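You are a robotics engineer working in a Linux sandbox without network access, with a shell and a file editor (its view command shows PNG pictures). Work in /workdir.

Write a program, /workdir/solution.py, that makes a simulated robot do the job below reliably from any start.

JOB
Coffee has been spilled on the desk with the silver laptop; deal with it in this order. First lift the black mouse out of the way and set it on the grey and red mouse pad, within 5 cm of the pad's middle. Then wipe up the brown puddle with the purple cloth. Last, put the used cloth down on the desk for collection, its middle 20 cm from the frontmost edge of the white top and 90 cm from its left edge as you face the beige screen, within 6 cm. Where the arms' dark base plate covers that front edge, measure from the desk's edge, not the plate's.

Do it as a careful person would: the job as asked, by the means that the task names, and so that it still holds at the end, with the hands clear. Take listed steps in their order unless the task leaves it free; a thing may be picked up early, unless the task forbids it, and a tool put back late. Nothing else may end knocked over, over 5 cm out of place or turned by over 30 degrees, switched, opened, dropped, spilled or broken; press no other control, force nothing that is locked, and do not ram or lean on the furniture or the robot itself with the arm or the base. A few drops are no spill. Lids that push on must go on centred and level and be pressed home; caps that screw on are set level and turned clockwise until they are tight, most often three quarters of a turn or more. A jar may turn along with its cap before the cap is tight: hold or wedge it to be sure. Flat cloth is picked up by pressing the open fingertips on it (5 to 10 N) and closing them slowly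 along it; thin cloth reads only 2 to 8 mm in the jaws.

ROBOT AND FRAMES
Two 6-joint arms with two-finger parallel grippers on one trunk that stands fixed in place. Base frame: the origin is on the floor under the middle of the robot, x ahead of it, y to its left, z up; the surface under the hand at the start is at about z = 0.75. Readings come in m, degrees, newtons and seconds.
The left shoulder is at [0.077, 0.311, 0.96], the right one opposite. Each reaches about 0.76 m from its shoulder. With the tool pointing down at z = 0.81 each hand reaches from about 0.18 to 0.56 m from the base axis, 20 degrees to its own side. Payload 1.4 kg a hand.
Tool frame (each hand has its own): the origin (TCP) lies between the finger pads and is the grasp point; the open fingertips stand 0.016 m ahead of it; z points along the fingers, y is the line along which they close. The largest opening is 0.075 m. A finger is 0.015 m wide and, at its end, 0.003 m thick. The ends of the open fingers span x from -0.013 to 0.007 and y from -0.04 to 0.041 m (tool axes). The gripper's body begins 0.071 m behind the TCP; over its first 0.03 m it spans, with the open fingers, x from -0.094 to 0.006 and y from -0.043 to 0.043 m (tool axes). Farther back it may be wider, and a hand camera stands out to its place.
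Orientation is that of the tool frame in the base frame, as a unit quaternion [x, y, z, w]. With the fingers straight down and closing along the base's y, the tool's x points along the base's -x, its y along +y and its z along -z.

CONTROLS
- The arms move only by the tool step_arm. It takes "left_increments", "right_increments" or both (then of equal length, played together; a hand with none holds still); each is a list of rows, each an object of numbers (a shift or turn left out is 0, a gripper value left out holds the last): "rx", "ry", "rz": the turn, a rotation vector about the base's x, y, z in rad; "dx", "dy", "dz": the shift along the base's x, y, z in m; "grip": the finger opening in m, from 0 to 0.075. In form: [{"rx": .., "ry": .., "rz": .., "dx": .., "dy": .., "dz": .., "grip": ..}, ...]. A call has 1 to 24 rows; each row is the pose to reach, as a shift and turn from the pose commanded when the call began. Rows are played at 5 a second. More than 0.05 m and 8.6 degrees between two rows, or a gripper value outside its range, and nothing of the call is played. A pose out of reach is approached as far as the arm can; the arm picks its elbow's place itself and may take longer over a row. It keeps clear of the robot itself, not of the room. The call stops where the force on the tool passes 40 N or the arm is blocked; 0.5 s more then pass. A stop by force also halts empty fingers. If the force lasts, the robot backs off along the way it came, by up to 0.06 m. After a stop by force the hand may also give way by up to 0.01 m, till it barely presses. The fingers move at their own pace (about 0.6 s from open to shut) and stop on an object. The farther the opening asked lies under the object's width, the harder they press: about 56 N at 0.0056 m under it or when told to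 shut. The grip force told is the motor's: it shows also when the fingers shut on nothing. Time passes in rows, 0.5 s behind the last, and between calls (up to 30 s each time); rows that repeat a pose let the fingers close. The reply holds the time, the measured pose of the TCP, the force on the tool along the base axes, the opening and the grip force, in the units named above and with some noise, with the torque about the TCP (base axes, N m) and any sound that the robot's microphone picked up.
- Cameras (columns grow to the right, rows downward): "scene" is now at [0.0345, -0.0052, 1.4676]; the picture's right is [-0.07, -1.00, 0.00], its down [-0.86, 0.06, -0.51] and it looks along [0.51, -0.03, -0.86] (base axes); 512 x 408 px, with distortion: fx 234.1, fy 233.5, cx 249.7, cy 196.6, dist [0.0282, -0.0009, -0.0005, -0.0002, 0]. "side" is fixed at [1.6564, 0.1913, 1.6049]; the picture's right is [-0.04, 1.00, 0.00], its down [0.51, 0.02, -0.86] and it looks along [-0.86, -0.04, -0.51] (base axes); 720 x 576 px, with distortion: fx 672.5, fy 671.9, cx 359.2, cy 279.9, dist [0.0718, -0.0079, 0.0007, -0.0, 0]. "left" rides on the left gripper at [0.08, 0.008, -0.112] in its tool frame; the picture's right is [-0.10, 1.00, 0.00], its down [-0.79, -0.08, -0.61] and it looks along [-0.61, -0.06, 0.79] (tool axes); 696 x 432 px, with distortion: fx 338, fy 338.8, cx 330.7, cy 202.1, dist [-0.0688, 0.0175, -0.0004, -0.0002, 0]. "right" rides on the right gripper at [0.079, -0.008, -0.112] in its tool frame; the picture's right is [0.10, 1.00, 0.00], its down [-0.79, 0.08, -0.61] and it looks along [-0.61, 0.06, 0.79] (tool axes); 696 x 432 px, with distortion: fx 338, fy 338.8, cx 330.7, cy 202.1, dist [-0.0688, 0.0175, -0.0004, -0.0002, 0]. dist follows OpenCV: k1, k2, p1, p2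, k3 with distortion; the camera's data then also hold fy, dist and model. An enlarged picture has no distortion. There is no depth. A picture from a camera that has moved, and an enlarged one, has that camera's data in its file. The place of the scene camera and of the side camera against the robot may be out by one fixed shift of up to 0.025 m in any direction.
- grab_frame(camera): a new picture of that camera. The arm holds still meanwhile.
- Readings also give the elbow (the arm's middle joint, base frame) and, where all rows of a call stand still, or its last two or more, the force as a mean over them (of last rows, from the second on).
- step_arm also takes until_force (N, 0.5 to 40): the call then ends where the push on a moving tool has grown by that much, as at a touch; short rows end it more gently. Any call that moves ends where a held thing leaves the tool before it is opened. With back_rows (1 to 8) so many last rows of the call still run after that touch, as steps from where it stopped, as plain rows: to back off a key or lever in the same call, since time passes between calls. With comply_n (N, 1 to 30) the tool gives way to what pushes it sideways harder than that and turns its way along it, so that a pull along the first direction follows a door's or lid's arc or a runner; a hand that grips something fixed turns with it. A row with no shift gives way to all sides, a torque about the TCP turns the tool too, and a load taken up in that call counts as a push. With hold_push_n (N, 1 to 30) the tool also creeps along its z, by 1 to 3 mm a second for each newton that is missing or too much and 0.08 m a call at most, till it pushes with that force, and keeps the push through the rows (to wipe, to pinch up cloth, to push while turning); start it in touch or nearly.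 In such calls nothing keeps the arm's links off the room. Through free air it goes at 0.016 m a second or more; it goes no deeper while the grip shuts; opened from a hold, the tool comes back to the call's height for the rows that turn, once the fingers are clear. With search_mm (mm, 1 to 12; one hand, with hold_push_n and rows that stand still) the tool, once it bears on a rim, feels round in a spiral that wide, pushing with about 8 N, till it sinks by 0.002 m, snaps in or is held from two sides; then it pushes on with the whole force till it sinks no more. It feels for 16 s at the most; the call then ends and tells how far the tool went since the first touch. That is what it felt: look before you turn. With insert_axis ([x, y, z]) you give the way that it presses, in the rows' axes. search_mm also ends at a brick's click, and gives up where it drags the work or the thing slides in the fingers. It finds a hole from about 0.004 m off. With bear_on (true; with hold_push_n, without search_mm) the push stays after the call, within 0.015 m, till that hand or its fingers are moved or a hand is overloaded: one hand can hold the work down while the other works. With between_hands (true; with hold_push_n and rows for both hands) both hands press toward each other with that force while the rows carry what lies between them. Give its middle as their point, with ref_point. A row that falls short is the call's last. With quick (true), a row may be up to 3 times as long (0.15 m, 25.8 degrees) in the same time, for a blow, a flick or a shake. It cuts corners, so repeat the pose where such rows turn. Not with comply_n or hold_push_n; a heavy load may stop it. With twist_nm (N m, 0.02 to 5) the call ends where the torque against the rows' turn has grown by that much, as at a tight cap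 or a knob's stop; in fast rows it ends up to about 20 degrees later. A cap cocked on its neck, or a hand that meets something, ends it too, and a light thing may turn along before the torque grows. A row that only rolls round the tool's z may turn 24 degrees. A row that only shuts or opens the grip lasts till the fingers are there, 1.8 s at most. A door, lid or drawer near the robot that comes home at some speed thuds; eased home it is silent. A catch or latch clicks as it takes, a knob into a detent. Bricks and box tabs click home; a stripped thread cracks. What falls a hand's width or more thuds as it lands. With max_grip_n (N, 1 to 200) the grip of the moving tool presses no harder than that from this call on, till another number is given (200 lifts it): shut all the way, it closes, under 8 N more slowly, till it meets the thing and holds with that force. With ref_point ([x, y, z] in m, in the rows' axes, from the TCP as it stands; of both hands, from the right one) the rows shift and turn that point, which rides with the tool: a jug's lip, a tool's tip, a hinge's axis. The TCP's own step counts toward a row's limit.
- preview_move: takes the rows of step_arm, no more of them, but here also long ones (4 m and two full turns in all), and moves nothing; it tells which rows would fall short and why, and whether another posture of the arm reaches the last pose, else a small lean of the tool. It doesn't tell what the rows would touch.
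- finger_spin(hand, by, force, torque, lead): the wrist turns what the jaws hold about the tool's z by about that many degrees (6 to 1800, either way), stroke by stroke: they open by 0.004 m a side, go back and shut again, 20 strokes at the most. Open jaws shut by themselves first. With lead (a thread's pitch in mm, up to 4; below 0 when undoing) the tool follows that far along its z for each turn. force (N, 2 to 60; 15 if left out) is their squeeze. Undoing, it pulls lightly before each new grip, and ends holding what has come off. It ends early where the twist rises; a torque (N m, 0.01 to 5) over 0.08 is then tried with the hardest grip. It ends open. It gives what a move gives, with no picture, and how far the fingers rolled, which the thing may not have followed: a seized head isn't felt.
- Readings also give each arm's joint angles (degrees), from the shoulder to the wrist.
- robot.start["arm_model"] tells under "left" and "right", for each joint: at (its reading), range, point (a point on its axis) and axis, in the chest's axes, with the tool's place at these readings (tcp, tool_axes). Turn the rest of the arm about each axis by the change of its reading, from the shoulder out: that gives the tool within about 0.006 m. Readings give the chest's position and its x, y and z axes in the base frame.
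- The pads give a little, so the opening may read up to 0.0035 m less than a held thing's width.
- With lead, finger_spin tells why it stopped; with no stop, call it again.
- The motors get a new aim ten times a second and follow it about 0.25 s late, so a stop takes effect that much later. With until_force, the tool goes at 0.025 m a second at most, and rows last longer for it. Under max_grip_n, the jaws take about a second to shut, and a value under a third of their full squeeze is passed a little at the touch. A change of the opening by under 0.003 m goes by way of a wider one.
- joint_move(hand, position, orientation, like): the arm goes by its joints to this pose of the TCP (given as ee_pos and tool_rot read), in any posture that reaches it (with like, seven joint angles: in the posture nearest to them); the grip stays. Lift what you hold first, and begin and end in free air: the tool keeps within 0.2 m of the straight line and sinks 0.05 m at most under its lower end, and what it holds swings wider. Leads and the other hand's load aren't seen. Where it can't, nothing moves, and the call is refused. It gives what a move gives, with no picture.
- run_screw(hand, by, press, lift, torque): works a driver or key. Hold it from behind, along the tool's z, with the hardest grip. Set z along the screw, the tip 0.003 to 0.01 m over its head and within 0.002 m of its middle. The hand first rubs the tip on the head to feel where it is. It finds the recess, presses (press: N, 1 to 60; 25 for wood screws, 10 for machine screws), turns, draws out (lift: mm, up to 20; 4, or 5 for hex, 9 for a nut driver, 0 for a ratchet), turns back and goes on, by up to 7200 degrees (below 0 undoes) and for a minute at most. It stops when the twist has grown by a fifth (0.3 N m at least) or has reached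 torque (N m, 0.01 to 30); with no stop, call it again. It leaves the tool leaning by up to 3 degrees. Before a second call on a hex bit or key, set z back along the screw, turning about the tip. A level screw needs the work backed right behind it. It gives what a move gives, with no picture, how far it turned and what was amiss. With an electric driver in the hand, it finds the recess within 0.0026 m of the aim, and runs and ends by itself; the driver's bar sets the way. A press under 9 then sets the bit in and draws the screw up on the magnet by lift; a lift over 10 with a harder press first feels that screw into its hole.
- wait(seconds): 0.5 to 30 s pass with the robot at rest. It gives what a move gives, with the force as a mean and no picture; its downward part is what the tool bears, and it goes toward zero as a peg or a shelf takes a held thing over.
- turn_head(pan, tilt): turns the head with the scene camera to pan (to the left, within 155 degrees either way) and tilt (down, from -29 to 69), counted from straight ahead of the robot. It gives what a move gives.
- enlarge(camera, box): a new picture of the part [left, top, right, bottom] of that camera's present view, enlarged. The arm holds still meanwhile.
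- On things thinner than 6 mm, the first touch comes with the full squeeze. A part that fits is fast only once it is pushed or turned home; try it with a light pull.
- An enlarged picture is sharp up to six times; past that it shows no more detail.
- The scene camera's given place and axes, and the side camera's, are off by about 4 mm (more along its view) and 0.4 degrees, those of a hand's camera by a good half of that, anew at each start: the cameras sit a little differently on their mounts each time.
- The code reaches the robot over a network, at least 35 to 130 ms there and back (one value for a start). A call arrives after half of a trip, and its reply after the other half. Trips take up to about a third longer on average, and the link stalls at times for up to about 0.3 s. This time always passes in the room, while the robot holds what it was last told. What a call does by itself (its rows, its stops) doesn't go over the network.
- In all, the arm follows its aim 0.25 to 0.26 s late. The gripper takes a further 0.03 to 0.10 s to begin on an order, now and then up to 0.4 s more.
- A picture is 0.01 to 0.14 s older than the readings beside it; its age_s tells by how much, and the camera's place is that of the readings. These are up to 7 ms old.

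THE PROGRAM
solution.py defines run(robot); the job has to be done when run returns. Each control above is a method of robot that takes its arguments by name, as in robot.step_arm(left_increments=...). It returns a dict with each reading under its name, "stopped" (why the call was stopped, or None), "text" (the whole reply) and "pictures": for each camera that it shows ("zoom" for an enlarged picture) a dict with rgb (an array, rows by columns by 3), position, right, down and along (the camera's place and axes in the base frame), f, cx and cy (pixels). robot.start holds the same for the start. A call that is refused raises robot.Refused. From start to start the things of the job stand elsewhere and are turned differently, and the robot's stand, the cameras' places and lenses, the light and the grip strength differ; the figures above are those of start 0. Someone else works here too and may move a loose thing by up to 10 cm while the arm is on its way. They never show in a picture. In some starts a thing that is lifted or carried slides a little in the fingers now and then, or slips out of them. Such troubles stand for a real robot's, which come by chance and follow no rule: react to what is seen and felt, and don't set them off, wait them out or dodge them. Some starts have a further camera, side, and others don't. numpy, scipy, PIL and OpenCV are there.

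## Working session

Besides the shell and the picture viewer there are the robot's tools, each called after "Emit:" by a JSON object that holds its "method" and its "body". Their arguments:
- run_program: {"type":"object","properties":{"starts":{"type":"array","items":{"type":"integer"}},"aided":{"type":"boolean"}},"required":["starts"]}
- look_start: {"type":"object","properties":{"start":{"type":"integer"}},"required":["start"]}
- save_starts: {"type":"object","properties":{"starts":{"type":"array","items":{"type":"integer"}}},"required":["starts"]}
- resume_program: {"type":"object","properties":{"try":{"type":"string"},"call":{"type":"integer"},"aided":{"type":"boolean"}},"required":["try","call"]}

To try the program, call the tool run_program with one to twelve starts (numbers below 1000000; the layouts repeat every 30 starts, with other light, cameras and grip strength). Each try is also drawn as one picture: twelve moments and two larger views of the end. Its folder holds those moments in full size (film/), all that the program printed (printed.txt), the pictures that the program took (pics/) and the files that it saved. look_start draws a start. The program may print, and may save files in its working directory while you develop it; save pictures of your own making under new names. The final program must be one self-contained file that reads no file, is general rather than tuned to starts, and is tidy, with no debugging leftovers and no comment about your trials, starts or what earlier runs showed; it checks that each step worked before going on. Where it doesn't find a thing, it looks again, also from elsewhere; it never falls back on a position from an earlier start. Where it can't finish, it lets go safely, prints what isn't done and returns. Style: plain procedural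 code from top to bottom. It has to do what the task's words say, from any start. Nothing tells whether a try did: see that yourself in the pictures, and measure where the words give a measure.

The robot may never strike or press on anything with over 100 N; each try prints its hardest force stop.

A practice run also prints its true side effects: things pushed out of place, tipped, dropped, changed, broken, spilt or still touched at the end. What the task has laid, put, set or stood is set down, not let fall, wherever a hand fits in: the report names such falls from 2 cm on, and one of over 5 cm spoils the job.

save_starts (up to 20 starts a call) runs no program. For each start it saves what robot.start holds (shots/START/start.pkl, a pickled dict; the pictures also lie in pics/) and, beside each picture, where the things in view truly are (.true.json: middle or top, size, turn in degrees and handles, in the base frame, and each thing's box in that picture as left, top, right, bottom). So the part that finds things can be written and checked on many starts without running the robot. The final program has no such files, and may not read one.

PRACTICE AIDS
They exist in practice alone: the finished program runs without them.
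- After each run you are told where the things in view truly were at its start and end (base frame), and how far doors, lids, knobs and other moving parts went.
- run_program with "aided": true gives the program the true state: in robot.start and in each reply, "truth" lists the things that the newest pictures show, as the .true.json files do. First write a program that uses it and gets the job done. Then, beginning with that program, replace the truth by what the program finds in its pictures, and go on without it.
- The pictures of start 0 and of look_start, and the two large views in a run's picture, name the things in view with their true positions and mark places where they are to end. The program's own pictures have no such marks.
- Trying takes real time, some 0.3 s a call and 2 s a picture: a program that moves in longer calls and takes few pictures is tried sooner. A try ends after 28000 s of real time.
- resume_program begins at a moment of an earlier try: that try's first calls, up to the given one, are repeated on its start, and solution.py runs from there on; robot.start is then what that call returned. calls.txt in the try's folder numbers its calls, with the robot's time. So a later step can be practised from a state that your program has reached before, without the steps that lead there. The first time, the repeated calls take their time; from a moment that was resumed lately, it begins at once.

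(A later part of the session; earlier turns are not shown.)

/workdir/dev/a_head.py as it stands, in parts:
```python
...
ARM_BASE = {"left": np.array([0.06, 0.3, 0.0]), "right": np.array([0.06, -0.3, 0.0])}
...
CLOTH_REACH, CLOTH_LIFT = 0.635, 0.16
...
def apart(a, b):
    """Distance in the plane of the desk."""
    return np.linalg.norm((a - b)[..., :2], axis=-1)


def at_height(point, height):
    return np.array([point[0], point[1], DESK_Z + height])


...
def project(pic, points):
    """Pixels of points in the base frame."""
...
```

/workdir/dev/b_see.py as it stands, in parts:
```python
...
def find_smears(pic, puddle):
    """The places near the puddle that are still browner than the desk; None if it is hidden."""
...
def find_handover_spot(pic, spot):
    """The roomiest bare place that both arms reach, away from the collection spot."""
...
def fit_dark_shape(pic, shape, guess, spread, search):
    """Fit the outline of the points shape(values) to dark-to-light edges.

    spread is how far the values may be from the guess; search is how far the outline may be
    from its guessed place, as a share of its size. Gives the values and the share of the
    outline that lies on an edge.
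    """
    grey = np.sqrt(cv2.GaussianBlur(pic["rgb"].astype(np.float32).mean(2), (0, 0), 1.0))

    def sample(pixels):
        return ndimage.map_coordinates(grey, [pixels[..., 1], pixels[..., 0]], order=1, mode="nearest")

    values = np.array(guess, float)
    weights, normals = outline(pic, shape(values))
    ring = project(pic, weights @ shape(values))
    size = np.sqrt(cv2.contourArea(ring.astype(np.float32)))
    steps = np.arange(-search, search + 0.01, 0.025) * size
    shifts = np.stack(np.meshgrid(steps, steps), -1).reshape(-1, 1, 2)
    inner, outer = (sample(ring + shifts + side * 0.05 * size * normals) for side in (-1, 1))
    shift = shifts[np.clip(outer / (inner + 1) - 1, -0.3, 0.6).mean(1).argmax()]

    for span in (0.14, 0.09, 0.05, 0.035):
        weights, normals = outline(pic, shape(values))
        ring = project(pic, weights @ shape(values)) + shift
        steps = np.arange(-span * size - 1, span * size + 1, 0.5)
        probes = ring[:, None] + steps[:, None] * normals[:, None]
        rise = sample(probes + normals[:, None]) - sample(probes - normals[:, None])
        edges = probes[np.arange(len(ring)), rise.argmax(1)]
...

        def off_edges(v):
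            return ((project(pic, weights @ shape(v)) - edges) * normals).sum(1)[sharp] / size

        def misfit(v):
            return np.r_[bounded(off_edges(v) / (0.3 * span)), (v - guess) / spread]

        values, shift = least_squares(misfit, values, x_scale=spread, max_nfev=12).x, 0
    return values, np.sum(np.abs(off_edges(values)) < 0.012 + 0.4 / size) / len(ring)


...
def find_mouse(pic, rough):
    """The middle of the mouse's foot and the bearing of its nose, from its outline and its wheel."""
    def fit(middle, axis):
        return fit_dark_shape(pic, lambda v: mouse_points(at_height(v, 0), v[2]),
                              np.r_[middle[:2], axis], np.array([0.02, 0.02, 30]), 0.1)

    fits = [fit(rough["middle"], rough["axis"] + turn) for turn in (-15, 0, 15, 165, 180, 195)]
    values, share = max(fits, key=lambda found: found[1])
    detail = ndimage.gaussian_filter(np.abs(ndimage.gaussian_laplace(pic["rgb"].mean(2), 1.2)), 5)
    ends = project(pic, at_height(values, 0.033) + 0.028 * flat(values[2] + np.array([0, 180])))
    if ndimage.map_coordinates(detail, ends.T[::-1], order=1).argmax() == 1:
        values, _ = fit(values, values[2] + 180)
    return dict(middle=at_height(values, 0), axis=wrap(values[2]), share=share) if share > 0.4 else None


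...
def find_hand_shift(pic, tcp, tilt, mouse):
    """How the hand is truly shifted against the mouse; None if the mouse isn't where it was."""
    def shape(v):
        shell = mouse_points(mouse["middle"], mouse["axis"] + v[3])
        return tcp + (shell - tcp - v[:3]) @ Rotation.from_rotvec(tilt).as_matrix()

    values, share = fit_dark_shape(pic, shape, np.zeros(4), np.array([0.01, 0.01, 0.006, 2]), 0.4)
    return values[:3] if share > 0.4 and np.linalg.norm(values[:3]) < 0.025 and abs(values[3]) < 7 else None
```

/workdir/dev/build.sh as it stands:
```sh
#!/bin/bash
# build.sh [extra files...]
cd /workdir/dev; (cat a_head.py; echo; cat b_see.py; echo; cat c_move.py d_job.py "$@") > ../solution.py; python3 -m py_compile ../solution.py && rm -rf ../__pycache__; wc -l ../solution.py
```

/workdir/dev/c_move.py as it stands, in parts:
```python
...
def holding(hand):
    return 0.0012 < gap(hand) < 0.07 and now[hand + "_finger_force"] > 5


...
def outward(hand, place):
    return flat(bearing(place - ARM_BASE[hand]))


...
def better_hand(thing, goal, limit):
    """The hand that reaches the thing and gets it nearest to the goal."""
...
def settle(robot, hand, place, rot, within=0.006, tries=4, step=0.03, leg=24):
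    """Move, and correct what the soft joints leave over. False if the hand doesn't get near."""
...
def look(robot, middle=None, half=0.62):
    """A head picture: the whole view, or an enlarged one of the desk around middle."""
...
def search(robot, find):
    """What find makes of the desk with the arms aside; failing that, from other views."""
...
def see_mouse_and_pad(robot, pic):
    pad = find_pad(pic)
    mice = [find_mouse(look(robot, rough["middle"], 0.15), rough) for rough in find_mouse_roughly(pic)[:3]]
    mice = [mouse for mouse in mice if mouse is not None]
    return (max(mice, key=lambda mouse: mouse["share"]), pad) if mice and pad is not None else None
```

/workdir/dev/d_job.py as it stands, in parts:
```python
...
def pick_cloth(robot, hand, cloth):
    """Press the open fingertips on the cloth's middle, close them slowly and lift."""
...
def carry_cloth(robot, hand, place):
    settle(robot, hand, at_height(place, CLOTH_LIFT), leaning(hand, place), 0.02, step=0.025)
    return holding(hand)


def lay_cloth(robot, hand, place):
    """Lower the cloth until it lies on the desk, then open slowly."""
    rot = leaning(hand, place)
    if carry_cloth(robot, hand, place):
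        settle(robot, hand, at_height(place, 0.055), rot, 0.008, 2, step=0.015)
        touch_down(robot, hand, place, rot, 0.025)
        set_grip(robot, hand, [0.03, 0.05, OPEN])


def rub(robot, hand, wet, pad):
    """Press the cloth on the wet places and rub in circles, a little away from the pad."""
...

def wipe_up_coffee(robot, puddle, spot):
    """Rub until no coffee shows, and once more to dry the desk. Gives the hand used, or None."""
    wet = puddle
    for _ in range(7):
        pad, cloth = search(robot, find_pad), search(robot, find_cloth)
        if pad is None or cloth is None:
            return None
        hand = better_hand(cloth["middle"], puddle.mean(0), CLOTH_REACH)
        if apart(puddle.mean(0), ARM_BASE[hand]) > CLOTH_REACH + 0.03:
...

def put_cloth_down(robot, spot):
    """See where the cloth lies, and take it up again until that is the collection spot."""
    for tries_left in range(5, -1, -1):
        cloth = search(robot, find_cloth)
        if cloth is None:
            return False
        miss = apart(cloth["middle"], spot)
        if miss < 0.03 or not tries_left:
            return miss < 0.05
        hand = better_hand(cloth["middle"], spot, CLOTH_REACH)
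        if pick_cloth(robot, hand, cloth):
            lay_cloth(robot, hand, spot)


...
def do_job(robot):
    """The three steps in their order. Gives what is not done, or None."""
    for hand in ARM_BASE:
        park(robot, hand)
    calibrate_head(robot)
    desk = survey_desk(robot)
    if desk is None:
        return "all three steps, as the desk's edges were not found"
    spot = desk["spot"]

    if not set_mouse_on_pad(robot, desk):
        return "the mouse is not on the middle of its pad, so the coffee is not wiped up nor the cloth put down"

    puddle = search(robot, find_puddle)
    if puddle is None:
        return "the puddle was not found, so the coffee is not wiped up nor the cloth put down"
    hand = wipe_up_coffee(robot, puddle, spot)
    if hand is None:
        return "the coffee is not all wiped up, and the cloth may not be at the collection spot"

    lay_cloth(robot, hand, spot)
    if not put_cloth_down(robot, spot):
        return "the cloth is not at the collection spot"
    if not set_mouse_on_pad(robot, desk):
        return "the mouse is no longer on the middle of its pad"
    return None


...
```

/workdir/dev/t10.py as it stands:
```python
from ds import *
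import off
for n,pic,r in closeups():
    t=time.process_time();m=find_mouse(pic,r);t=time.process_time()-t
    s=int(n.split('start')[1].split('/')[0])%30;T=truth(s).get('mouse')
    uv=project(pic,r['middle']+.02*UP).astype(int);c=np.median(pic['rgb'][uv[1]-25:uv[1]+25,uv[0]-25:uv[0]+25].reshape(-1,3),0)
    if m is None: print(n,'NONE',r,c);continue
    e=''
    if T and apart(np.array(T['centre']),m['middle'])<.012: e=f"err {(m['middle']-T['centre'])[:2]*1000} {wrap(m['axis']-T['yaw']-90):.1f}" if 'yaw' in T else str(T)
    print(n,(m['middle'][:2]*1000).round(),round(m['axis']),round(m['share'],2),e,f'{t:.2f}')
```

```bash
cd /workdir/dev; python3 - <<'E'
s=open('b_see.py').read()
s=s.replace('''    from its guessed place, as a share of its size. Gives the values and the share of the
    outline that lies on an edge.
''','''    from its guessed place, as a share of its size. Gives the values and a score from 0 to 1:
    how much of the outline lies on an edge and is darker on its inside.
''')
s=s.replace('''    return values, np.sum(np.abs(off_edges(values)) < 0.012 + 0.4 / size) / len(ring)
''','''
    ring = project(pic, weights @ shape(values))
    darker = sample(ring + 0.05 * size * normals) > 1.2 * sample(ring - 0.05 * size * normals)
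    on_edge = np.abs(off_edges(values)) < 0.012 + 0.4 / size
    return values, (darker.sum() + on_edge.sum()) / (2 * len(ring))
''')
s=s.replace("values, share = max(fits","values, score = max(fits").replace("share=share) if share > 0.4 else","score=score) if score > 0.55 else")
s=s.replace("values, share = fit_dark_shape","values, score = fit_dark_shape").replace("if share > 0.4 and np.linalg","if score > 0.55 and np.linalg")
open('b_see.py','w').write(s)
s=open('c_move.py').read()
s=s.replace('mouse["share"]','mouse["score"]')
open('c_move.py','w').write(s)

s=open('d_job.py').read()
a=s.index("def wipe_up_coffee"); b=s.index("def put_cloth_down")
s=s[:a]+'''def rub_until_clean(robot, hand, puddle, pad):
    """Rub until no coffee shows, and once more to dry the desk."""
    wet, aside = puddle, puddle.mean(0) - 0.24 * outward(hand, puddle.mean(0))
    if not carry_cloth(robot, hand, aside):
        return False
    for _ in range(5):
        if not (rub(robot, hand, wet if len(wet) else puddle, pad) and carry_cloth(robot, hand, aside)):
            return False
        smears = find_smears(look(robot, puddle.mean(0), 0.2), puddle)
        if smears is not None and len(smears) + len(wet) == 0:
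            return True
        wet = puddle if smears is None else smears
    return False


def wipe_up_coffee(robot, puddle, spot):
    """Wipe with a hand that reaches the puddle, and lay the cloth at spot. True if the desk is clean."""
    for _ in range(6):
        pad, cloth = search(robot, find_pad), search(robot, find_cloth)
        if pad is None or cloth is None:
            return False
        hand = better_hand(cloth["middle"], puddle.mean(0), CLOTH_REACH)
        if apart(puddle.mean(0), ARM_BASE[hand]) > CLOTH_REACH + 0.03:
            between = search(robot, lambda pic: find_handover_spot(pic, spot))
            if between is None:
                return False
            if pick_cloth(robot, hand, cloth):
                lay_cloth(robot, hand, between)
        elif pick_cloth(robot, hand, cloth):
            clean = rub_until_clean(robot, hand, puddle, pad)
            lay_cloth(robot, hand, spot)
            if clean:
                return True
    return False


'''+s[b:]
s=s.replace('''    if carry_cloth(robot, hand, place):
        settle(robot, hand, at_height(place, 0.055), rot, 0.008''','''    if holding(hand) and carry_cloth(robot, hand, place):
        settle(robot, hand, at_height(place, 0.055), rot, 0.008''')
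a=s.index("    hand = wipe_up_coffee("); b=s.index("    if not put_cloth_down")
s=s[:a]+'''    if not wipe_up_coffee(robot, puddle, spot):
        return "the coffee is not all wiped up, and the cloth may not be at the collection spot"

'''+s[b:]
open('d_job.py','w').write(s)
E
sed -i "s/m\['share'\]/m['score']/" t10.py; python3 t10.py | awk '{for(i=1;i<=NF;i++) if($i ~ /^0\.[3-9][0-9]?$/ && $(i-1) ~ /^-?[0-9]+$/) print $i; if ($2=="NONE") print "NONE"}' | sort | uniq -c | head -8; ./build.sh trace.py
```

```text
      1 0.67
      1 0.72
      1 0.73
      4 0.74
      1 0.75
      1 0.76
      2 0.77
      2 0.78
1018 ../solution.py
```

Emit:
{"method": "run_program", "body": {"starts": [32,33,65,66,39,41,43,46,75,77,79,94]}}

```text
start 32: the program ran to its end; ended at 178 s after 131 calls; force stops 0; side effects: none; picture: runs/011_start32/film.png
truly, at the start (base frame, m): mouse middle [0.656, 0.222, 0.768], turned 28.0 degrees; mouse pad middle [0.593, -0.054, 0.751], its own corners [[0.488, 0.073, 0.752], [0.488, -0.18, 0.752], [0.699, -0.18, 0.752], [0.699, 0.072, 0.752]], 100% lying open; purple cloth middle [0.622, -0.333, 0.757], its own corners [[0.722, -0.418, 0.752], [0.724, -0.413, 0.755], [0.723, -0.409, 0.759], [0.71, -0.418, 0.763]], 26% lying open; desk front strip top [0.246, 0.295, 0.75], turned -90.0 degrees; USB stick middle [0.45, 0.694, 0.754], turned 0.0 degrees
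truly, at the end (base frame, m): mouse middle [0.605, -0.072, 0.77], turned 65.0 degrees; mouse pad middle [0.593, -0.054, 0.751], its own corners [[0.488, 0.073, 0.752], [0.488, -0.18, 0.752], [0.699, -0.18, 0.752], [0.699, 0.072, 0.752]], 100% lying open; purple cloth middle [0.318, -0.045, 0.771], its own corners [[0.36, -0.043, 0.755], [0.427, -0.032, 0.752], [0.43, -0.016, 0.752], [0.429, -0.025, 0.758]], 21% lying open; desk front strip top [0.246, 0.295, 0.75], turned -90.0 degrees; USB stick middle [0.45, 0.694, 0.754], turned 0.0 degrees
truly, parts that move: left mouse button turns from 0 (shut) to 2 (open) degrees: -0 at the start, -0 to -0 on the way, -0 at the end; scroll wheel turns from 0 (shut) to 360 (open) degrees: 0 at the start, 0 to 0 on the way, 0 at the end; right mouse button turns from 0 (shut) to 2 (open) degrees: -0 at the start, -0 to -0 on the way, -0 at the end; laptop lid turns from 0 (shut) to 130 (open) degrees: -0 at the start, -0 to -0 on the way, -0 at the end; surface cleaner bottle trigger turns from 0 (shut) to 20 (open) degrees: -0 at the start, -0 to -0 on the way, -0 at the end
Done: mouse on the pad, coffee wiped up, cloth put down.

start 33: the program ran to its end; ended at 177 s after 120 calls; force stops 0; side effects: none; picture: runs/011_start33/film.png
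truly, at the start (base frame, m): mouse middle [0.651, 0.13, 0.768], turned -100.0 degrees; mouse pad middle [0.593, -0.054, 0.751], its own corners [[0.488, 0.073, 0.752], [0.488, -0.18, 0.752], [0.699, -0.18, 0.752], [0.699, 0.072, 0.752]], 100% lying open; purple cloth middle [0.622, -0.333, 0.757], its own corners [[0.722, -0.418, 0.752], [0.724, -0.413, 0.755], [0.723, -0.409, 0.759], [0.71, -0.418, 0.763]], 26% lying open; desk front strip top [0.246, 0.295, 0.75], turned -90.0 degrees; USB stick middle [0.45, 0.694, 0.754], turned 0.0 degrees
truly, at the end (base frame, m): mouse middle [0.598, -0.046, 0.77], turned -126.0 degrees; mouse pad middle [0.593, -0.054, 0.751], its own corners [[0.488, 0.073, 0.752], [0.488, -0.18, 0.752], [0.699, -0.18, 0.752], [0.699, 0.072, 0.752]], 100% lying open; purple cloth middle [0.32, -0.045, 0.769], its own corners [[0.384, 0.014, 0.755], [0.426, 0.0, 0.752], [0.427, 0.0, 0.756], [0.428, -0.013, 0.759]], 21% lying open; desk front strip top [0.246, 0.295, 0.75], turned -90.0 degrees; USB stick middle [0.45, 0.694, 0.754], turned 0.0 degrees
truly, parts that move: right mouse button turns from 0 (shut) to 2 (open) degrees: -0 at the start, -0 to -0 on the way, -0 at the end; scroll wheel turns from 0 (shut) to 360 (open) degrees: 0 at the start, 0 to 0 on the way, 0 at the end; left mouse button turns from 0 (shut) to 2 (open) degrees: -0 at the start, -0 to -0 on the way, -0 at the end; laptop lid turns from 0 (shut) to 130 (open) degrees: -0 at the start, -0 to -0 on the way, -0 at the end
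Done: mouse on the pad, coffee wiped up, cloth put down.

start 65: the program ran to its end; ended at 223 s after 149 calls; force stops 0; side effects: none; picture: runs/011_start65/film.png
truly, at the start (base frame, m): mouse middle [0.69, 0.159, 0.768], turned -42.0 degrees; mouse pad middle [0.593, -0.104, 0.751], its own corners [[0.488, 0.023, 0.752], [0.488, -0.23, 0.752], [0.699, -0.23, 0.752], [0.699, 0.022, 0.752]], 100% lying open; purple cloth middle [0.622, -0.383, 0.757], its own corners [[0.722, -0.468, 0.752], [0.724, -0.463, 0.755], [0.723, -0.459, 0.759], [0.71, -0.468, 0.763]], 26% lying open; desk front strip top [0.246, 0.245, 0.75], turned -90.0 degrees; USB stick middle [0.45, 0.644, 0.754], turned 0.0 degrees; surface cleaner bottle trigger middle [0.641, 0.671, 0.93], turned to -0.0 degrees (shut 0.0, open 20.0)
truly, at the end (base frame, m): mouse middle [0.592, -0.098, 0.77], turned -127.0 degrees; mouse pad middle [0.593, -0.104, 0.751], its own corners [[0.489, 0.022, 0.752], [0.488, -0.23, 0.752], [0.699, -0.23, 0.752], [0.699, 0.022, 0.752]], 100% lying open; purple cloth middle [0.331, -0.113, 0.773], its own corners [[0.363, -0.12, 0.752], [0.411, -0.095, 0.756], [0.41, -0.055, 0.752], [0.408, -0.07, 0.752]], 19% lying open; desk front strip top [0.246, 0.245, 0.75], turned -90.0 degrees; USB stick middle [0.45, 0.644, 0.754], turned 0.0 degrees
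truly, parts that move: surface cleaner bottle trigger turns from 0 (shut) to 20 (open) degrees: -0 at the start, -0 to -0 on the way, -0 at the end; left mouse button turns from 0 (shut) to 2 (open) degrees: -0 at the start, -0 to -0 on the way, -0 at the end; scroll wheel turns from 0 (shut) to 360 (open) degrees: 0 at the start, 0 to 0 on the way, 0 at the end; right mouse button turns from 0 (shut) to 2 (open) degrees: -0 at the start, -0 to -0 on the way, -0 at the end; laptop lid turns from 0 (shut) to 130 (open) degrees: -0 at the start, -0 to -0 on the way, -0 at the end
Done: mouse on the pad, coffee wiped up, cloth put down.

start 66: the program ran to its end; ended at 170 s after 112 calls; force stops 0; side effects: none; picture: runs/011_start66/film.png
truly, at the start (base frame, m): mouse middle [0.62, 0.422, 0.768], turned -11.0 degrees; mouse pad middle [0.643, -0.003, 0.751], its own corners [[0.538, 0.123, 0.752], [0.538, -0.13, 0.752], [0.749, -0.13, 0.752], [0.749, 0.123, 0.752]], 100% lying open; purple cloth middle [0.672, -0.283, 0.757], its own corners [[0.772, -0.368, 0.752], [0.774, -0.362, 0.755], [0.773, -0.359, 0.759], [0.76, -0.368, 0.763]], 26% lying open; desk front strip top [0.296, 0.345, 0.75], turned -90.0 degrees; left mouse button middle [0.613, 0.455, 0.774], turned to -0.0 degrees (shut 0.0, open 2.0); USB stick middle [0.5, 0.745, 0.754], turned 0.0 degrees; scroll wheel middle [0.626, 0.452, 0.774], turned to 0.0 degrees (shut 0.0, open 360.0)
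truly, at the end (base frame, m): mouse middle [0.652, -0.007, 0.77], turned -113.0 degrees; mouse pad middle [0.643, -0.004, 0.751], its own corners [[0.538, 0.123, 0.752], [0.538, -0.13, 0.752], [0.749, -0.13, 0.752], [0.748, 0.123, 0.752]], 100% lying open; purple cloth middle [0.378, -0.014, 0.771], its own corners [[0.448, -0.033, 0.752], [0.472, -0.009, 0.752], [0.491, 0.016, 0.752], [0.491, 0.005, 0.753]], 21% lying open; desk front strip top [0.296, 0.345, 0.75], turned -90.0 degrees
truly, parts that move: left mouse button turns from 0 (shut) to 2 (open) degrees: -0 at the start, -0 to -0 on the way, -0 at the end; scroll wheel turns from 0 (shut) to 360 (open) degrees: 0 at the start, 0 to 0 on the way, -0 at the end; right mouse button turns from 0 (shut) to 2 (open) degrees: -0 at the start, -0 to -0 on the way, -0 at the end; laptop lid turns from 0 (shut) to 130 (open) degrees: -0 at the start, -0 to -0 on the way, -0 at the end; surface cleaner bottle trigger turns from 0 (shut) to 20 (open) degrees: -0 at the start, -0 to -0 on the way, -0 at the end
Done: mouse on the pad, coffee wiped up, cloth put down.

start 39: the program ran to its end; ended at 180 s after 122 calls; force stops 0; side effects: none; picture: runs/011_start39/film.png
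truly, at the start (base frame, m): mouse middle [0.694, 0.22, 0.768], turned -106.0 degrees; mouse pad middle [0.593, -0.004, 0.751], its own corners [[0.488, 0.123, 0.752], [0.488, -0.13, 0.752], [0.699, -0.13, 0.752], [0.699, 0.122, 0.752]], 100% lying open; purple cloth middle [0.622, -0.283, 0.757], its own corners [[0.722, -0.368, 0.752], [0.724, -0.363, 0.755], [0.723, -0.359, 0.759], [0.71, -0.368, 0.763]], 26% lying open; desk front strip top [0.246, 0.345, 0.75], turned -90.0 degrees; USB stick middle [0.45, 0.744, 0.754], turned 0.0 degrees
truly, at the end (base frame, m): mouse middle [0.608, -0.02, 0.77], turned -116.0 degrees; mouse pad middle [0.593, -0.004, 0.751], its own corners [[0.488, 0.123, 0.752], [0.488, -0.13, 0.752], [0.699, -0.13, 0.752], [0.699, 0.122, 0.752]], 100% lying open; purple cloth middle [0.314, 0.006, 0.77], its own corners [[0.353, 0.015, 0.752], [0.412, -0.024, 0.752], [0.427, 0.017, 0.752], [0.427, 0.009, 0.756]], 22% lying open; desk front strip top [0.246, 0.345, 0.75], turned -90.0 degrees
truly, parts that move: right mouse button turns from 0 (shut) to 2 (open) degrees: -0 at the start, -0 to -0 on the way, -0 at the end; scroll wheel turns from 0 (shut) to 360 (open) degrees: 0 at the start, 0 to 0 on the way, -0 at the end; left mouse button turns from 0 (shut) to 2 (open) degrees: -0 at the start, -0 to -0 on the way, -0 at the end; laptop lid turns from 0 (shut) to 130 (open) degrees: -0 at the start, -0 to -0 on the way, -0 at the end
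Done: mouse on the pad, coffee wiped up, cloth put down.

start 41: the program ran to its end; ended at 180 s after 126 calls; force stops 0; side effects: none; picture: runs/011_start41/film.png
truly, at the start (base frame, m): mouse middle [0.543, 0.339, 0.768], turned -142.0 degrees; mouse pad middle [0.593, -0.003, 0.751], its own corners [[0.488, 0.123, 0.752], [0.488, -0.13, 0.752], [0.699, -0.13, 0.752], [0.699, 0.123, 0.752]], 100% lying open; purple cloth middle [0.622, -0.283, 0.757], its own corners [[0.722, -0.368, 0.752], [0.724, -0.362, 0.755], [0.723, -0.359, 0.759], [0.71, -0.368, 0.763]], 26% lying open; desk front strip top [0.246, 0.345, 0.75], turned -90.0 degrees; right mouse button middle [0.551, 0.305, 0.773], turned to -0.0 degrees (shut 0.0, open 2.0); scroll wheel middle [0.562, 0.315, 0.774], turned to 0.0 degrees (shut 0.0, open 360.0); left mouse button middle [0.573, 0.322, 0.774], turned to -0.0 degrees (shut 0.0, open 2.0); USB stick middle [0.45, 0.745, 0.754], turned 0.0 degrees
truly, at the end (base frame, m): mouse middle [0.601, 0.01, 0.77], turned -119.0 degrees; mouse pad middle [0.594, -0.003, 0.751], its own corners [[0.488, 0.123, 0.752], [0.488, -0.13, 0.752], [0.699, -0.13, 0.752], [0.699, 0.123, 0.752]], 100% lying open; purple cloth middle [0.304, 0.019, 0.771], its own corners [[0.355, -0.018, 0.752], [0.416, 0.049, 0.753], [0.415, 0.056, 0.755], [0.414, 0.046, 0.758]], 21% lying open; desk front strip top [0.246, 0.345, 0.75], turned -90.0 degrees
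truly, parts that move: right mouse button turns from 0 (shut) to 2 (open) degrees: -0 at the start, -0 to -0 on the way, -0 at the end; scroll wheel turns from 0 (shut) to 360 (open) degrees: 0 at the start, 0 to 0 on the way, -0 at the end; left mouse button turns from 0 (shut) to 2 (open) degrees: -0 at the start, -0 to -0 on the way, -0 at the end; surface cleaner bottle trigger turns from 0 (shut) to 20 (open) degrees: -0 at the start, -0 to -0 on the way, -0 at the end; laptop lid turns from 0 (shut) to 130 (open) degrees: -0 at the start, -0 to -0 on the way, -0 at the end
Done: mouse on the pad, coffee wiped up, cloth put down.

start 43: the program ran to its end; ended at 154 s after 108 calls; force stops 0; side effects: none; picture: runs/011_start43/film.png
truly, at the start (base frame, m): mouse middle [0.468, 0.28, 0.768], turned -89.0 degrees; mouse pad middle [0.593, -0.004, 0.751], its own corners [[0.488, 0.123, 0.752], [0.488, -0.13, 0.752], [0.699, -0.13, 0.752], [0.699, 0.122, 0.752]], 100% lying open; purple cloth middle [0.622, -0.283, 0.757], its own corners [[0.722, -0.368, 0.752], [0.724, -0.363, 0.755], [0.723, -0.359, 0.759], [0.71, -0.368, 0.763]], 26% lying open; desk front strip top [0.246, 0.345, 0.75], turned -90.0 degrees; left mouse button middle [0.499, 0.294, 0.774], turned to -0.0 degrees (shut 0.0, open 2.0); scroll wheel middle [0.499, 0.281, 0.774], turned to 0.0 degrees (shut 0.0, open 360.0); right mouse button middle [0.5, 0.266, 0.773], turned to -0.0 degrees (shut 0.0, open 2.0); USB stick middle [0.45, 0.744, 0.754], turned 0.0 degrees
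truly, at the end (base frame, m): mouse middle [0.598, -0.003, 0.77], turned -114.0 degrees; mouse pad middle [0.593, -0.004, 0.751], its own corners [[0.488, 0.123, 0.752], [0.488, -0.13, 0.752], [0.699, -0.13, 0.752], [0.699, 0.122, 0.752]], 100% lying open; purple cloth middle [0.325, 0.004, 0.772], its own corners [[0.423, 0.016, 0.752], [0.425, 0.02, 0.755], [0.431, 0.03, 0.757], [0.43, 0.016, 0.761]], 20% lying open; desk front strip top [0.246, 0.345, 0.75], turned -90.0 degrees
truly, parts that move: left mouse button turns from 0 (shut) to 2 (open) degrees: -0 at the start, -0 to -0 on the way, -0 at the end; scroll wheel turns from 0 (shut) to 360 (open) degrees: 0 at the start, 0 to 0 on the way, 0 at the end; right mouse button turns from 0 (shut) to 2 (open) degrees: -0 at the start, -0 to -0 on the way, -0 at the end; laptop lid turns from 0 (shut) to 130 (open) degrees: -0 at the start, -0 to -0 on the way, -0 at the end
Done: mouse on the pad, coffee wiped up, cloth put down.

start 46: the program ran to its end; ended at 154 s after 100 calls; force stops 0; side effects: none; picture: runs/011_start46/film.png
truly, at the start (base frame, m): mouse middle [0.662, 0.322, 0.768], turned -136.0 degrees; mouse pad middle [0.643, -0.053, 0.751], its own corners [[0.538, 0.073, 0.752], [0.538, -0.18, 0.752], [0.749, -0.18, 0.752], [0.749, 0.073, 0.752]], 100% lying open; purple cloth middle [0.672, -0.333, 0.757], its own corners [[0.772, -0.418, 0.752], [0.774, -0.412, 0.755], [0.773, -0.409, 0.759], [0.76, -0.418, 0.763]], 26% lying open; desk front strip top [0.296, 0.295, 0.75], turned -90.0 degrees; USB stick middle [0.5, 0.695, 0.754], turned 0.0 degrees
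truly, at the end (base frame, m): mouse middle [0.648, -0.052, 0.77], turned -124.0 degrees; mouse pad middle [0.643, -0.054, 0.751], its own corners [[0.538, 0.073, 0.752], [0.538, -0.18, 0.752], [0.749, -0.18, 0.752], [0.749, 0.073, 0.752]], 100% lying open; purple cloth middle [0.365, -0.061, 0.771], its own corners [[0.425, -0.024, 0.752], [0.475, -0.05, 0.752], [0.485, -0.047, 0.752], [0.485, -0.056, 0.757]], 20% lying open; desk front strip top [0.296, 0.295, 0.75], turned -90.0 degrees
truly, parts that move: right mouse button turns from 0 (shut) to 2 (open) degrees: -0 at the start, -0 to -0 on the way, -0 at the end; scroll wheel turns from 0 (shut) to 360 (open) degrees: 0 at the start, 0 to 0 on the way, 0 at the end; left mouse button turns from 0 (shut) to 2 (open) degrees: -0 at the start, -0 to -0 on the way, -0 at the end; surface cleaner bottle trigger turns from 0 (shut) to 20 (open) degrees: -0 at the start, -0 to -0 on the way, -0 at the end; laptop lid turns from 0 (shut) to 130 (open) degrees: -0 at the start, -0 to -0 on the way, -0 at the end
Done: mouse on the pad, coffee wiped up, cloth put down.

start 75: the program ran to its end; ended at 174 s after 122 calls; force stops 0; side effects: none; picture: runs/011_start75/film.png
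truly, at the start (base frame, m): mouse middle [0.609, 0.351, 0.768], turned -172.0 degrees; mouse pad middle [0.643, -0.004, 0.751], its own corners [[0.538, 0.123, 0.752], [0.538, -0.13, 0.752], [0.749, -0.13, 0.752], [0.749, 0.122, 0.752]], 100% lying open; purple cloth middle [0.672, -0.283, 0.757], its own corners [[0.772, -0.368, 0.752], [0.774, -0.363, 0.755], [0.773, -0.359, 0.759], [0.76, -0.368, 0.763]], 26% lying open; desk front strip top [0.296, 0.345, 0.75], turned -90.0 degrees; USB stick middle [0.5, 0.744, 0.754], turned 0.0 degrees
truly, at the end (base frame, m): mouse middle [0.651, -0.011, 0.77], turned -119.0 degrees; mouse pad middle [0.644, -0.004, 0.751], its own corners [[0.538, 0.123, 0.752], [0.538, -0.13, 0.752], [0.749, -0.13, 0.752], [0.749, 0.122, 0.752]], 100% lying open; purple cloth middle [0.364, 0.005, 0.768], its own corners [[0.392, 0.02, 0.752], [0.459, -0.025, 0.754], [0.47, -0.009, 0.752], [0.473, -0.012, 0.754]], 22% lying open; desk front strip top [0.296, 0.345, 0.75], turned -90.0 degrees
truly, parts that move: right mouse button turns from 0 (shut) to 2 (open) degrees: -0 at the start, -0 to -0 on the way, -0 at the end; scroll wheel turns from 0 (shut) to 360 (open) degrees: 0 at the start, 0 to 0 on the way, -0 at the end; left mouse button turns from 0 (shut) to 2 (open) degrees: -0 at the start, -0 to -0 on the way, -0 at the end; surface cleaner bottle trigger turns from 0 (shut) to 20 (open) degrees: -0 at the start, -0 to -0 on the way, -0 at the end; laptop lid turns from 0 (shut) to 130 (open) degrees: -0 at the start, -0 to -0 on the way, -0 at the end
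Done: mouse on the pad, coffee wiped up, cloth put down.

start 77: the program ran to its end; ended at 152 s after 107 calls; force stops 0; side effects: none; picture: runs/011_start77/film.png
truly, at the start (base frame, m): mouse middle [0.598, 0.233, 0.768], turned -15.0 degrees; mouse pad middle [0.593, -0.054, 0.751], its own corners [[0.488, 0.073, 0.752], [0.488, -0.18, 0.752], [0.699, -0.18, 0.752], [0.699, 0.072, 0.752]], 100% lying open; purple cloth middle [0.622, -0.333, 0.757], its own corners [[0.722, -0.418, 0.752], [0.724, -0.413, 0.755], [0.723, -0.409, 0.759], [0.71, -0.418, 0.763]], 26% lying open; desk front strip top [0.246, 0.295, 0.75], turned -90.0 degrees; USB stick middle [0.45, 0.694, 0.754], turned 0.0 degrees; left mouse button middle [0.593, 0.267, 0.774], turned to -0.0 degrees (shut 0.0, open 2.0); scroll wheel middle [0.606, 0.263, 0.774], turned to 0.0 degrees (shut 0.0, open 360.0)
truly, at the end (base frame, m): mouse middle [0.594, -0.057, 0.77], turned -122.0 degrees; mouse pad middle [0.593, -0.054, 0.751], its own corners [[0.488, 0.073, 0.752], [0.488, -0.18, 0.752], [0.699, -0.18, 0.752], [0.699, 0.072, 0.752]], 100% lying open; purple cloth middle [0.325, -0.056, 0.77], its own corners [[0.375, -0.114, 0.752], [0.433, -0.032, 0.753], [0.436, -0.018, 0.754], [0.436, -0.031, 0.758]], 22% lying open; desk front strip top [0.246, 0.295, 0.75], turned -90.0 degrees; USB stick middle [0.45, 0.694, 0.754], turned 0.0 degrees
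truly, parts that move: left mouse button turns from 0 (shut) to 2 (open) degrees: -0 at the start, -0 to -0 on the way, -0 at the end; scroll wheel turns from 0 (shut) to 360 (open) degrees: 0 at the start, 0 to 0 on the way, 0 at the end; right mouse button turns from 0 (shut) to 2 (open) degrees: -0 at the start, -0 to -0 on the way, -0 at the end; laptop lid turns from 0 (shut) to 130 (open) degrees: -0 at the start, -0 to -0 on the way, -0 at the end
Done: mouse on the pad, coffee wiped up, cloth put down.

start 79: the program ran to its end; ended at 177 s after 116 calls; force stops 0; side effects: none; picture: runs/011_start79/film.png
truly, at the start (base frame, m): mouse middle [0.638, 0.324, 0.768], turned 158.0 degrees; mouse pad middle [0.643, -0.054, 0.751], its own corners [[0.538, 0.073, 0.752], [0.538, -0.18, 0.752], [0.749, -0.18, 0.752], [0.749, 0.072, 0.752]], 100% lying open; purple cloth middle [0.672, -0.333, 0.757], its own corners [[0.772, -0.418, 0.752], [0.774, -0.413, 0.755], [0.773, -0.409, 0.759], [0.76, -0.418, 0.763]], 26% lying open; desk front strip top [0.296, 0.295, 0.75], turned -90.0 degrees; USB stick middle [0.5, 0.694, 0.754], turned 0.0 degrees; right mouse button middle [0.613, 0.3, 0.773], turned to -0.0 degrees (shut 0.0, open 2.0)
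truly, at the end (base frame, m): mouse middle [0.657, -0.054, 0.772], turned 60.0 degrees; mouse pad middle [0.643, -0.054, 0.751], its own corners [[0.539, 0.072, 0.752], [0.538, -0.18, 0.752], [0.749, -0.18, 0.752], [0.749, 0.072, 0.752]], 100% lying open; purple cloth middle [0.372, -0.069, 0.764], its own corners [[0.41, -0.137, 0.752], [0.492, -0.042, 0.753], [0.491, -0.038, 0.755], [0.489, -0.052, 0.759]], 25% lying open; desk front strip top [0.296, 0.295, 0.75], turned -90.0 degrees
truly, parts that move: right mouse button turns from 0 (shut) to 2 (open) degrees: -0 at the start, -0 to -0 on the way, -0 at the end; scroll wheel turns from 0 (shut) to 360 (open) degrees: 0 at the start, 0 to 0 on the way, 0 at the end; left mouse button turns from 0 (shut) to 2 (open) degrees: -0 at the start, -0 to -0 on the way, -0 at the end; laptop lid turns from 0 (shut) to 130 (open) degrees: -0 at the start, -0 to -0 on the way, -0 at the end; surface cleaner bottle trigger turns from 0 (shut) to 20 (open) degrees: -0 at the start, -0 to -0 on the way, -0 at the end
Done: mouse on the pad, coffee wiped up, cloth put down.

start 94: the program ran to its end; ended at 220 s after 154 calls; force stops 0; side effects: none; picture: runs/011_start94/film.png
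truly, at the start (base frame, m): mouse middle [0.693, 0.055, 0.768], turned 30.0 degrees; mouse pad middle [0.594, -0.104, 0.751], its own corners [[0.609, 0.06, 0.752], [0.43, -0.119, 0.752], [0.579, -0.267, 0.752], [0.757, -0.089, 0.752]], 100% lying open; purple cloth middle [0.416, -0.322, 0.757], its own corners [[0.427, -0.453, 0.752], [0.432, -0.45, 0.755], [0.434, -0.447, 0.759], [0.419, -0.444, 0.763]], 26% lying open; desk front strip top [0.595, 0.388, 0.75], turned -135.0 degrees; left mouse button middle [0.666, 0.076, 0.774], turned to -0.0 degrees (shut 0.0, open 2.0); scroll wheel middle [0.678, 0.082, 0.774], turned to -0.0 degrees (shut 0.0, open 360.0); right mouse button middle [0.69, 0.09, 0.773], turned to -0.0 degrees (shut 0.0, open 2.0)
truly, at the end (base frame, m): mouse middle [0.605, -0.108, 0.77], turned 53.0 degrees; mouse pad middle [0.594, -0.104, 0.751], its own corners [[0.61, 0.058, 0.752], [0.43, -0.119, 0.752], [0.579, -0.267, 0.752], [0.757, -0.089, 0.752]], 100% lying open; purple cloth middle [0.421, 0.117, 0.771], its own corners [[0.432, 0.098, 0.766], [0.489, 0.077, 0.753], [0.535, 0.077, 0.752], [0.529, 0.066, 0.759]], 20% lying open; desk front strip top [0.595, 0.388, 0.75], turned -135.0 degrees
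truly, parts that move: left mouse button turns from 0 (shut) to 2 (open) degrees: -0 at the start, -0 to -0 on the way, -0 at the end; scroll wheel turns from 0 (shut) to 360 (open) degrees: -0 at the start, -0 to -0 on the way, 0 at the end; right mouse button turns from 0 (shut) to 2 (open) degrees: -0 at the start, -0 to 0.9 on the way, -0 at the end; laptop lid turns from 0 (shut) to 130 (open) degrees: -0 at the start, -0 to -0 on the way, -0 at the end
Done: mouse on the pad, coffee wiped up, cloth put down.
```

```bash
cd /workdir; cat > dev/ev.sh <<'E'
for d in runs/$1_*; do echo "$d mouse:$(grep -c '>> pick_mouse' $d/log.txt) nudge:$(grep -c '>> turn_mouse' $d/log.txt) cloth:$(grep -c '>> pick_cloth' $d/log.txt) rub:$(grep -c '>> rub' $d/log.txt) | $(grep -o "find_[a-z_]* None\|still_there False\|heard[^']*\|left the tool\|blocked\|out of reach" $d/log.txt | grep -v find_desk | sort | uniq -c | tr -s ' \n' ' ')"; done
E
bash dev/ev.sh 011; sed -n '1,/<< carry_mouse/p' runs/011_start94/log.txt | grep -v "fit_dark_shape \[\[0\.[5-7]" | cut -c1-170
```

```text
runs/011_start32 mouse:2 nudge:0 cloth:1 rub:3 |  1 find_hand_shift None 
runs/011_start33 mouse:1 nudge:0 cloth:1 rub:4 |  2 find_mouse None 
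runs/011_start39 mouse:3 nudge:0 cloth:1 rub:3 |  2 find_hand_shift None 
runs/011_start41 mouse:1 nudge:0 cloth:1 rub:4 | 
runs/011_start43 mouse:1 nudge:0 cloth:1 rub:3 | 
runs/011_start46 mouse:1 nudge:0 cloth:1 rub:3 | 
runs/011_start65 mouse:1 nudge:1 cloth:6 rub:3 |  5 still_there False 
runs/011_start66 mouse:1 nudge:0 cloth:1 rub:3 | 
runs/011_start75 mouse:1 nudge:1 cloth:1 rub:3 | 
runs/011_start77 mouse:1 nudge:0 cloth:1 rub:3 | 
runs/011_start79 mouse:1 nudge:0 cloth:1 rub:4 | 
runs/011_start94 mouse:1 nudge:1 cloth:2 rub:3 |  2 find_mouse None 1 heard: click 
    2.4 l n=9 p=[0.254 0.403 0.997] e=[-0.2 -0.1 -2.9] lat=0.0 er=0.4 tilt=0 F=[2.2, -0.1, 1.2] gap=0.0752 gf=0.1  
    4.9 r n=9 p=[ 0.255 -0.402  0.996] e=[ 0.9  0.8 -3.5] lat=1.1 er=1.0 tilt=1 F=[0.8, 1.4, -2.7] gap=0.075 gf=0.0  
  = find_head_error [-0.0001, -0.0053, -0.0074, -0.0004, 0.0019, -0.0054] 0.1s
  = find_standing_things 44pts@[0.697, -0.459, 0.75] 0.2s
  = find_desk {'axis': -44.9569, 'spot': [0.4143, 0.1132, 0.75], 'standing': '44pts@[0.697, -0.459, 0.75]'} 0.4s
  = find_pad {'middle': [0.605, -0.1031, 0.75], 'axis': 44.526} 0.2s
  = find_mouse_roughly [{'middle': [0.6969, 0.0592, 0.75], 'axis': 125.8804}] 0.2s
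  = find_mouse {'middle': [0.7013, 0.0551, 0.75], 'axis': 120.4652, 'score': 0.7986} 0.3s
  = plan_grasp None 0.0s
>> turn_mouse ['left', {'middle': [0.7013, 0.0551, 0.75], 'axis': 120.4652, 'score': 0.7986}]
    9.1 l n=1 p=[0.254 0.404 0.997]  tilt=0 F=[1.1, -0.1, -0.5] gap=0.0 gf=41.9  
    13.5 l n=19 p=[0.698 0.135 0.839] e=[-7.6  2.1  8.3] lat=-0.1 er=0.7 tilt=46 F=[-14.1, 3.4, -0.7] gap=0.0 gf=41.9  
    14.4 l n=1 p=[0.7   0.136 0.832] e=[-5.4  2.5  0.5] lat=0.9 er=0.2 tilt=45 F=[-5.6, 1.8, 0.6] gap=0.0 gf=41.8  
    16.1 l n=5 p=[0.703 0.134 0.772] e=[-2.4  1.1  0.5] lat=0.4 er=0.4 tilt=45 F=[-14.9, 3.3, 3.3] gap=0.0 gf=42.3  
    17.4 l n=3 p=[0.698 0.113 0.767] e=[ 1.1  0.5 -3.7] lat=0.8 er=0.7 tilt=45 F=[1.3, 1.1, 2.1] gap=0.0 gf=41.9  ['heard: click']
    19.4 l n=7 p=[0.67  0.094 0.768] e=[ 4.6  3.2 -3.3] lat=4.3 er=1.1 tilt=46 F=[9.0, -1.5, -0.9] gap=0.0 gf=41.7  
    20.5 l n=2 p=[0.669 0.099 0.768] e=[ -3.8 -11.2  -3.3] lat=-11.8 er=1.1 tilt=45 F=[4.7, -3.2, -1.4] gap=0.0 gf=42.6  
    21.5 l n=2 p=[0.67  0.109 0.768] e=[-3.2 -0.7 -2.9] lat=-1.6 er=0.8 tilt=44 F=[9.7, -3.3, -2.8] gap=0.0 gf=41.5  
<< turn_mouse True 0.0s
    23.6 l n=7 p=[0.668 0.114 0.882] e=[-1.8  4.2 -7.7] lat=3.6 er=1.7 tilt=43 F=[-2.4, 0.3, -3.3] gap=0.0 gf=42.0  
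    27.4 l n=16 p=[0.259 0.405 1.013] e=[ 5.1  1.4 13.3] lat=-1.1 er=1.3 tilt=1 F=[1.1, -0.7, 0.8] gap=0.0 gf=41.8  
    28.7 l n=1 p=[0.258 0.405 1.014]  tilt=1 F=[2.1, 0.7, 0.8] gap=0.0748 gf=0.0  
  = find_pad {'middle': [0.6022, -0.1055, 0.75], 'axis': 45.1241} 0.2s
  = find_mouse_roughly [{'middle': [0.6621, 0.0469, 0.75], 'axis': 111.2431}] 0.2s
  = find_mouse None 0.2s
    31.0 l n=4 p=[0.2   0.468 1.002] e=[-1.8 -0.2  2.3] lat=1.2 er=0.5 tilt=1 F=[-0.5, -2.1, -0.5] gap=0.0748 gf=0.1  
    32.5 r n=4 p=[ 0.201 -0.469  1.002] e=[-0.7 -0.2  1.7] lat=-0.7 er=0.6 tilt=0 F=[-1.0, 1.9, -2.1] gap=0.075 gf=0.1  
  = find_pad {'middle': [0.601, -0.1053, 0.75], 'axis': 44.7635} 0.2s
  = find_mouse_roughly [{'middle': [0.6831, 0.043, 0.75], 'axis': 150.217}, {'middle': [0.2442, 0.3017, 0.75], 'axis': 131.043}] 0.2s
  = find_mouse {'middle': [0.688, 0.043, 0.75], 'axis': 137.8246, 'score': 0.7917} 0.3s
  = fit_dark_shape [[0.2415, 0.3038, 138.5785], 0.1042] 0.0s
  = fit_dark_shape [[0.2363, 0.301, 134.8066], 0.0972] 0.0s
  = fit_dark_shape [[0.2501, 0.3091, 157.8498], 0.0903] 0.0s
  = fit_dark_shape [[0.2351, 0.2992, 311.1671], 0.1111] 0.0s
  = fit_dark_shape [[0.2454, 0.3098, 307.4684], 0.0972] 0.0s
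  = fit_dark_shape [[0.2534, 0.3176, 316.9133], 0.125] 0.0s
  = fit_dark_shape [[0.2521, 0.3149, 505.84], 0.1319] 0.0s
  = find_mouse None 0.3s
  = plan_grasp {'place': [0.6688, 0.0605, 0.7693], 'pitch': 45.0, 'along': -0.026} 0.0s
>> pick_mouse ['left', {'middle': [0.688, 0.043, 0.75], 'axis': 137.8246, 'score': 0.7917}, {'place': [0.6688, 0.0605, 0.7693], 'pitch': 45.0, 'along': -0.026}, {'axis': 
    42.7 l n=24 p=[0.596 0.123 0.833] e=[-2.4  2.4  1.2] lat=0.2 er=0.9 tilt=44 F=[-7.5, 2.3, 1.4] gap=0.0748 gf=0.1  
  = find_hand_tilt [0.0449, -0.0251, -0.0078] 0.0s
  = fit_dark_shape [[0.0077, -0.0009, -0.0029, 0.2597], 0.8264] 0.1s
  = find_hand_shift [0.0077, -0.0009, -0.0029] 0.1s
    44.1 l n=2 p=[0.63  0.092 0.807] e=[4.3 0.6 3.7] lat=3.2 er=1.4 tilt=46 F=[3.8, -1.4, -0.1] gap=0.0748 gf=0.1  
  = find_hand_tilt [0.0466, -0.0247, -0.0096] 0.0s
  = fit_dark_shape [[0.0075, -0.0002, -0.003, -0.6186], 0.7569] 0.1s
  = find_hand_shift [0.0075, -0.0002, -0.003] 0.1s
    45.6 l n=3 p=[0.64  0.079 0.8  ] e=[ 0.1  0.2 -0.9] lat=0.3 er=0.4 tilt=46 F=[-13.0, 4.4, 0.9] gap=0.0748 gf=0.0  
    46.9 l n=3 p=[0.65  0.068 0.787] e=[-0.2 -1.8  0.5] lat=-1.4 er=0.4 tilt=46 F=[-9.0, 3.3, 1.3] gap=0.0748 gf=0.1  
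    47.9 l n=2 p=[0.659 0.064 0.777] e=[0.5 0.5 0.7] lat=0.7 er=0.3 tilt=46 F=[-10.2, 4.3, 1.1] gap=0.0748 gf=0.1  
>> touch_down ['left', [0.6613, 0.0606, 0.7723], 'rot', 0.025]
    48.7 l n=1 p=[0.662 0.061 0.774] e=[0.7 0.6 2.6] lat=0.8 er=0.4 tilt=46 F=[-8.4, 3.1, 1.9] gap=0.0748 gf=0.1  
    49.6 l n=1 p=[0.663 0.06  0.772] e=[ 1.9 -0.1  4.3] lat=1.1 er=0.2 tilt=46 F=[-8.3, 3.4, 2.1] gap=0.0748 gf=0.1  
<< touch_down None 0.0s
    51.3 l n=2 p=[0.664 0.059 0.772]  tilt=46 F=[-5.0, 2.1, 2.0] gap=0.0608 gf=27.6  
<< pick_mouse True 0.2s
>> carry_mouse ['left', {'place': [0.6688, 0.0605, 0.7693], 'pitch': 45.0, 'along': -0.026}, [0.601, -0.1053, 0.75]]
    52.7 l n=4 p=[0.656 0.061 0.778] e=[ -8.    2.2 -30.2] lat=-3.1 er=2.5 tilt=44 F=[13.7, -4.6, -4.2] gap=0.0608 gf=28.3  
    54.0 l n=3 p=[0.659 0.06  0.804] e=[-4.5  1.5 -4.4] lat=-1.8 er=1.6 tilt=45 F=[12.2, -3.7, -3.4] gap=0.0608 gf=27.8  
    54.8 l n=1 p=[0.664 0.059 0.808] e=[-0.3 -0.1  0.2] lat=-0.3 er=0.2 tilt=46 F=[6.5, -1.2, -1.7] gap=0.0608 gf=27.2  
    56.5 l n=5 p=[ 0.618 -0.023  0.81 ] e=[38.3 66.3  2.2] lat=76.0 er=2.6 tilt=46 F=[9.6, -5.2, -2.3] gap=0.0608 gf=28.0  
    57.9 l n=4 p=[ 0.583 -0.092  0.824] e=[ 3.  -2.  16.4] lat=0.2 er=1.8 tilt=47 F=[-2.1, 2.1, -1.4] gap=0.0608 gf=27.4  
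    58.8 l n=1 p=[ 0.581 -0.09   0.809] e=[ 0.7 -0.   0.9] lat=0.4 er=0.4 tilt=45 F=[-3.1, 1.9, 1.0] gap=0.0608 gf=27.7  
    60.2 l n=4 p=[ 0.58  -0.09   0.788] e=[-0.  -0.1  3.5] lat=-0.1 er=0.4 tilt=45 F=[-0.3, -0.1, 0.6] gap=0.0608 gf=27.9  
<< carry_mouse None 0.0s
```

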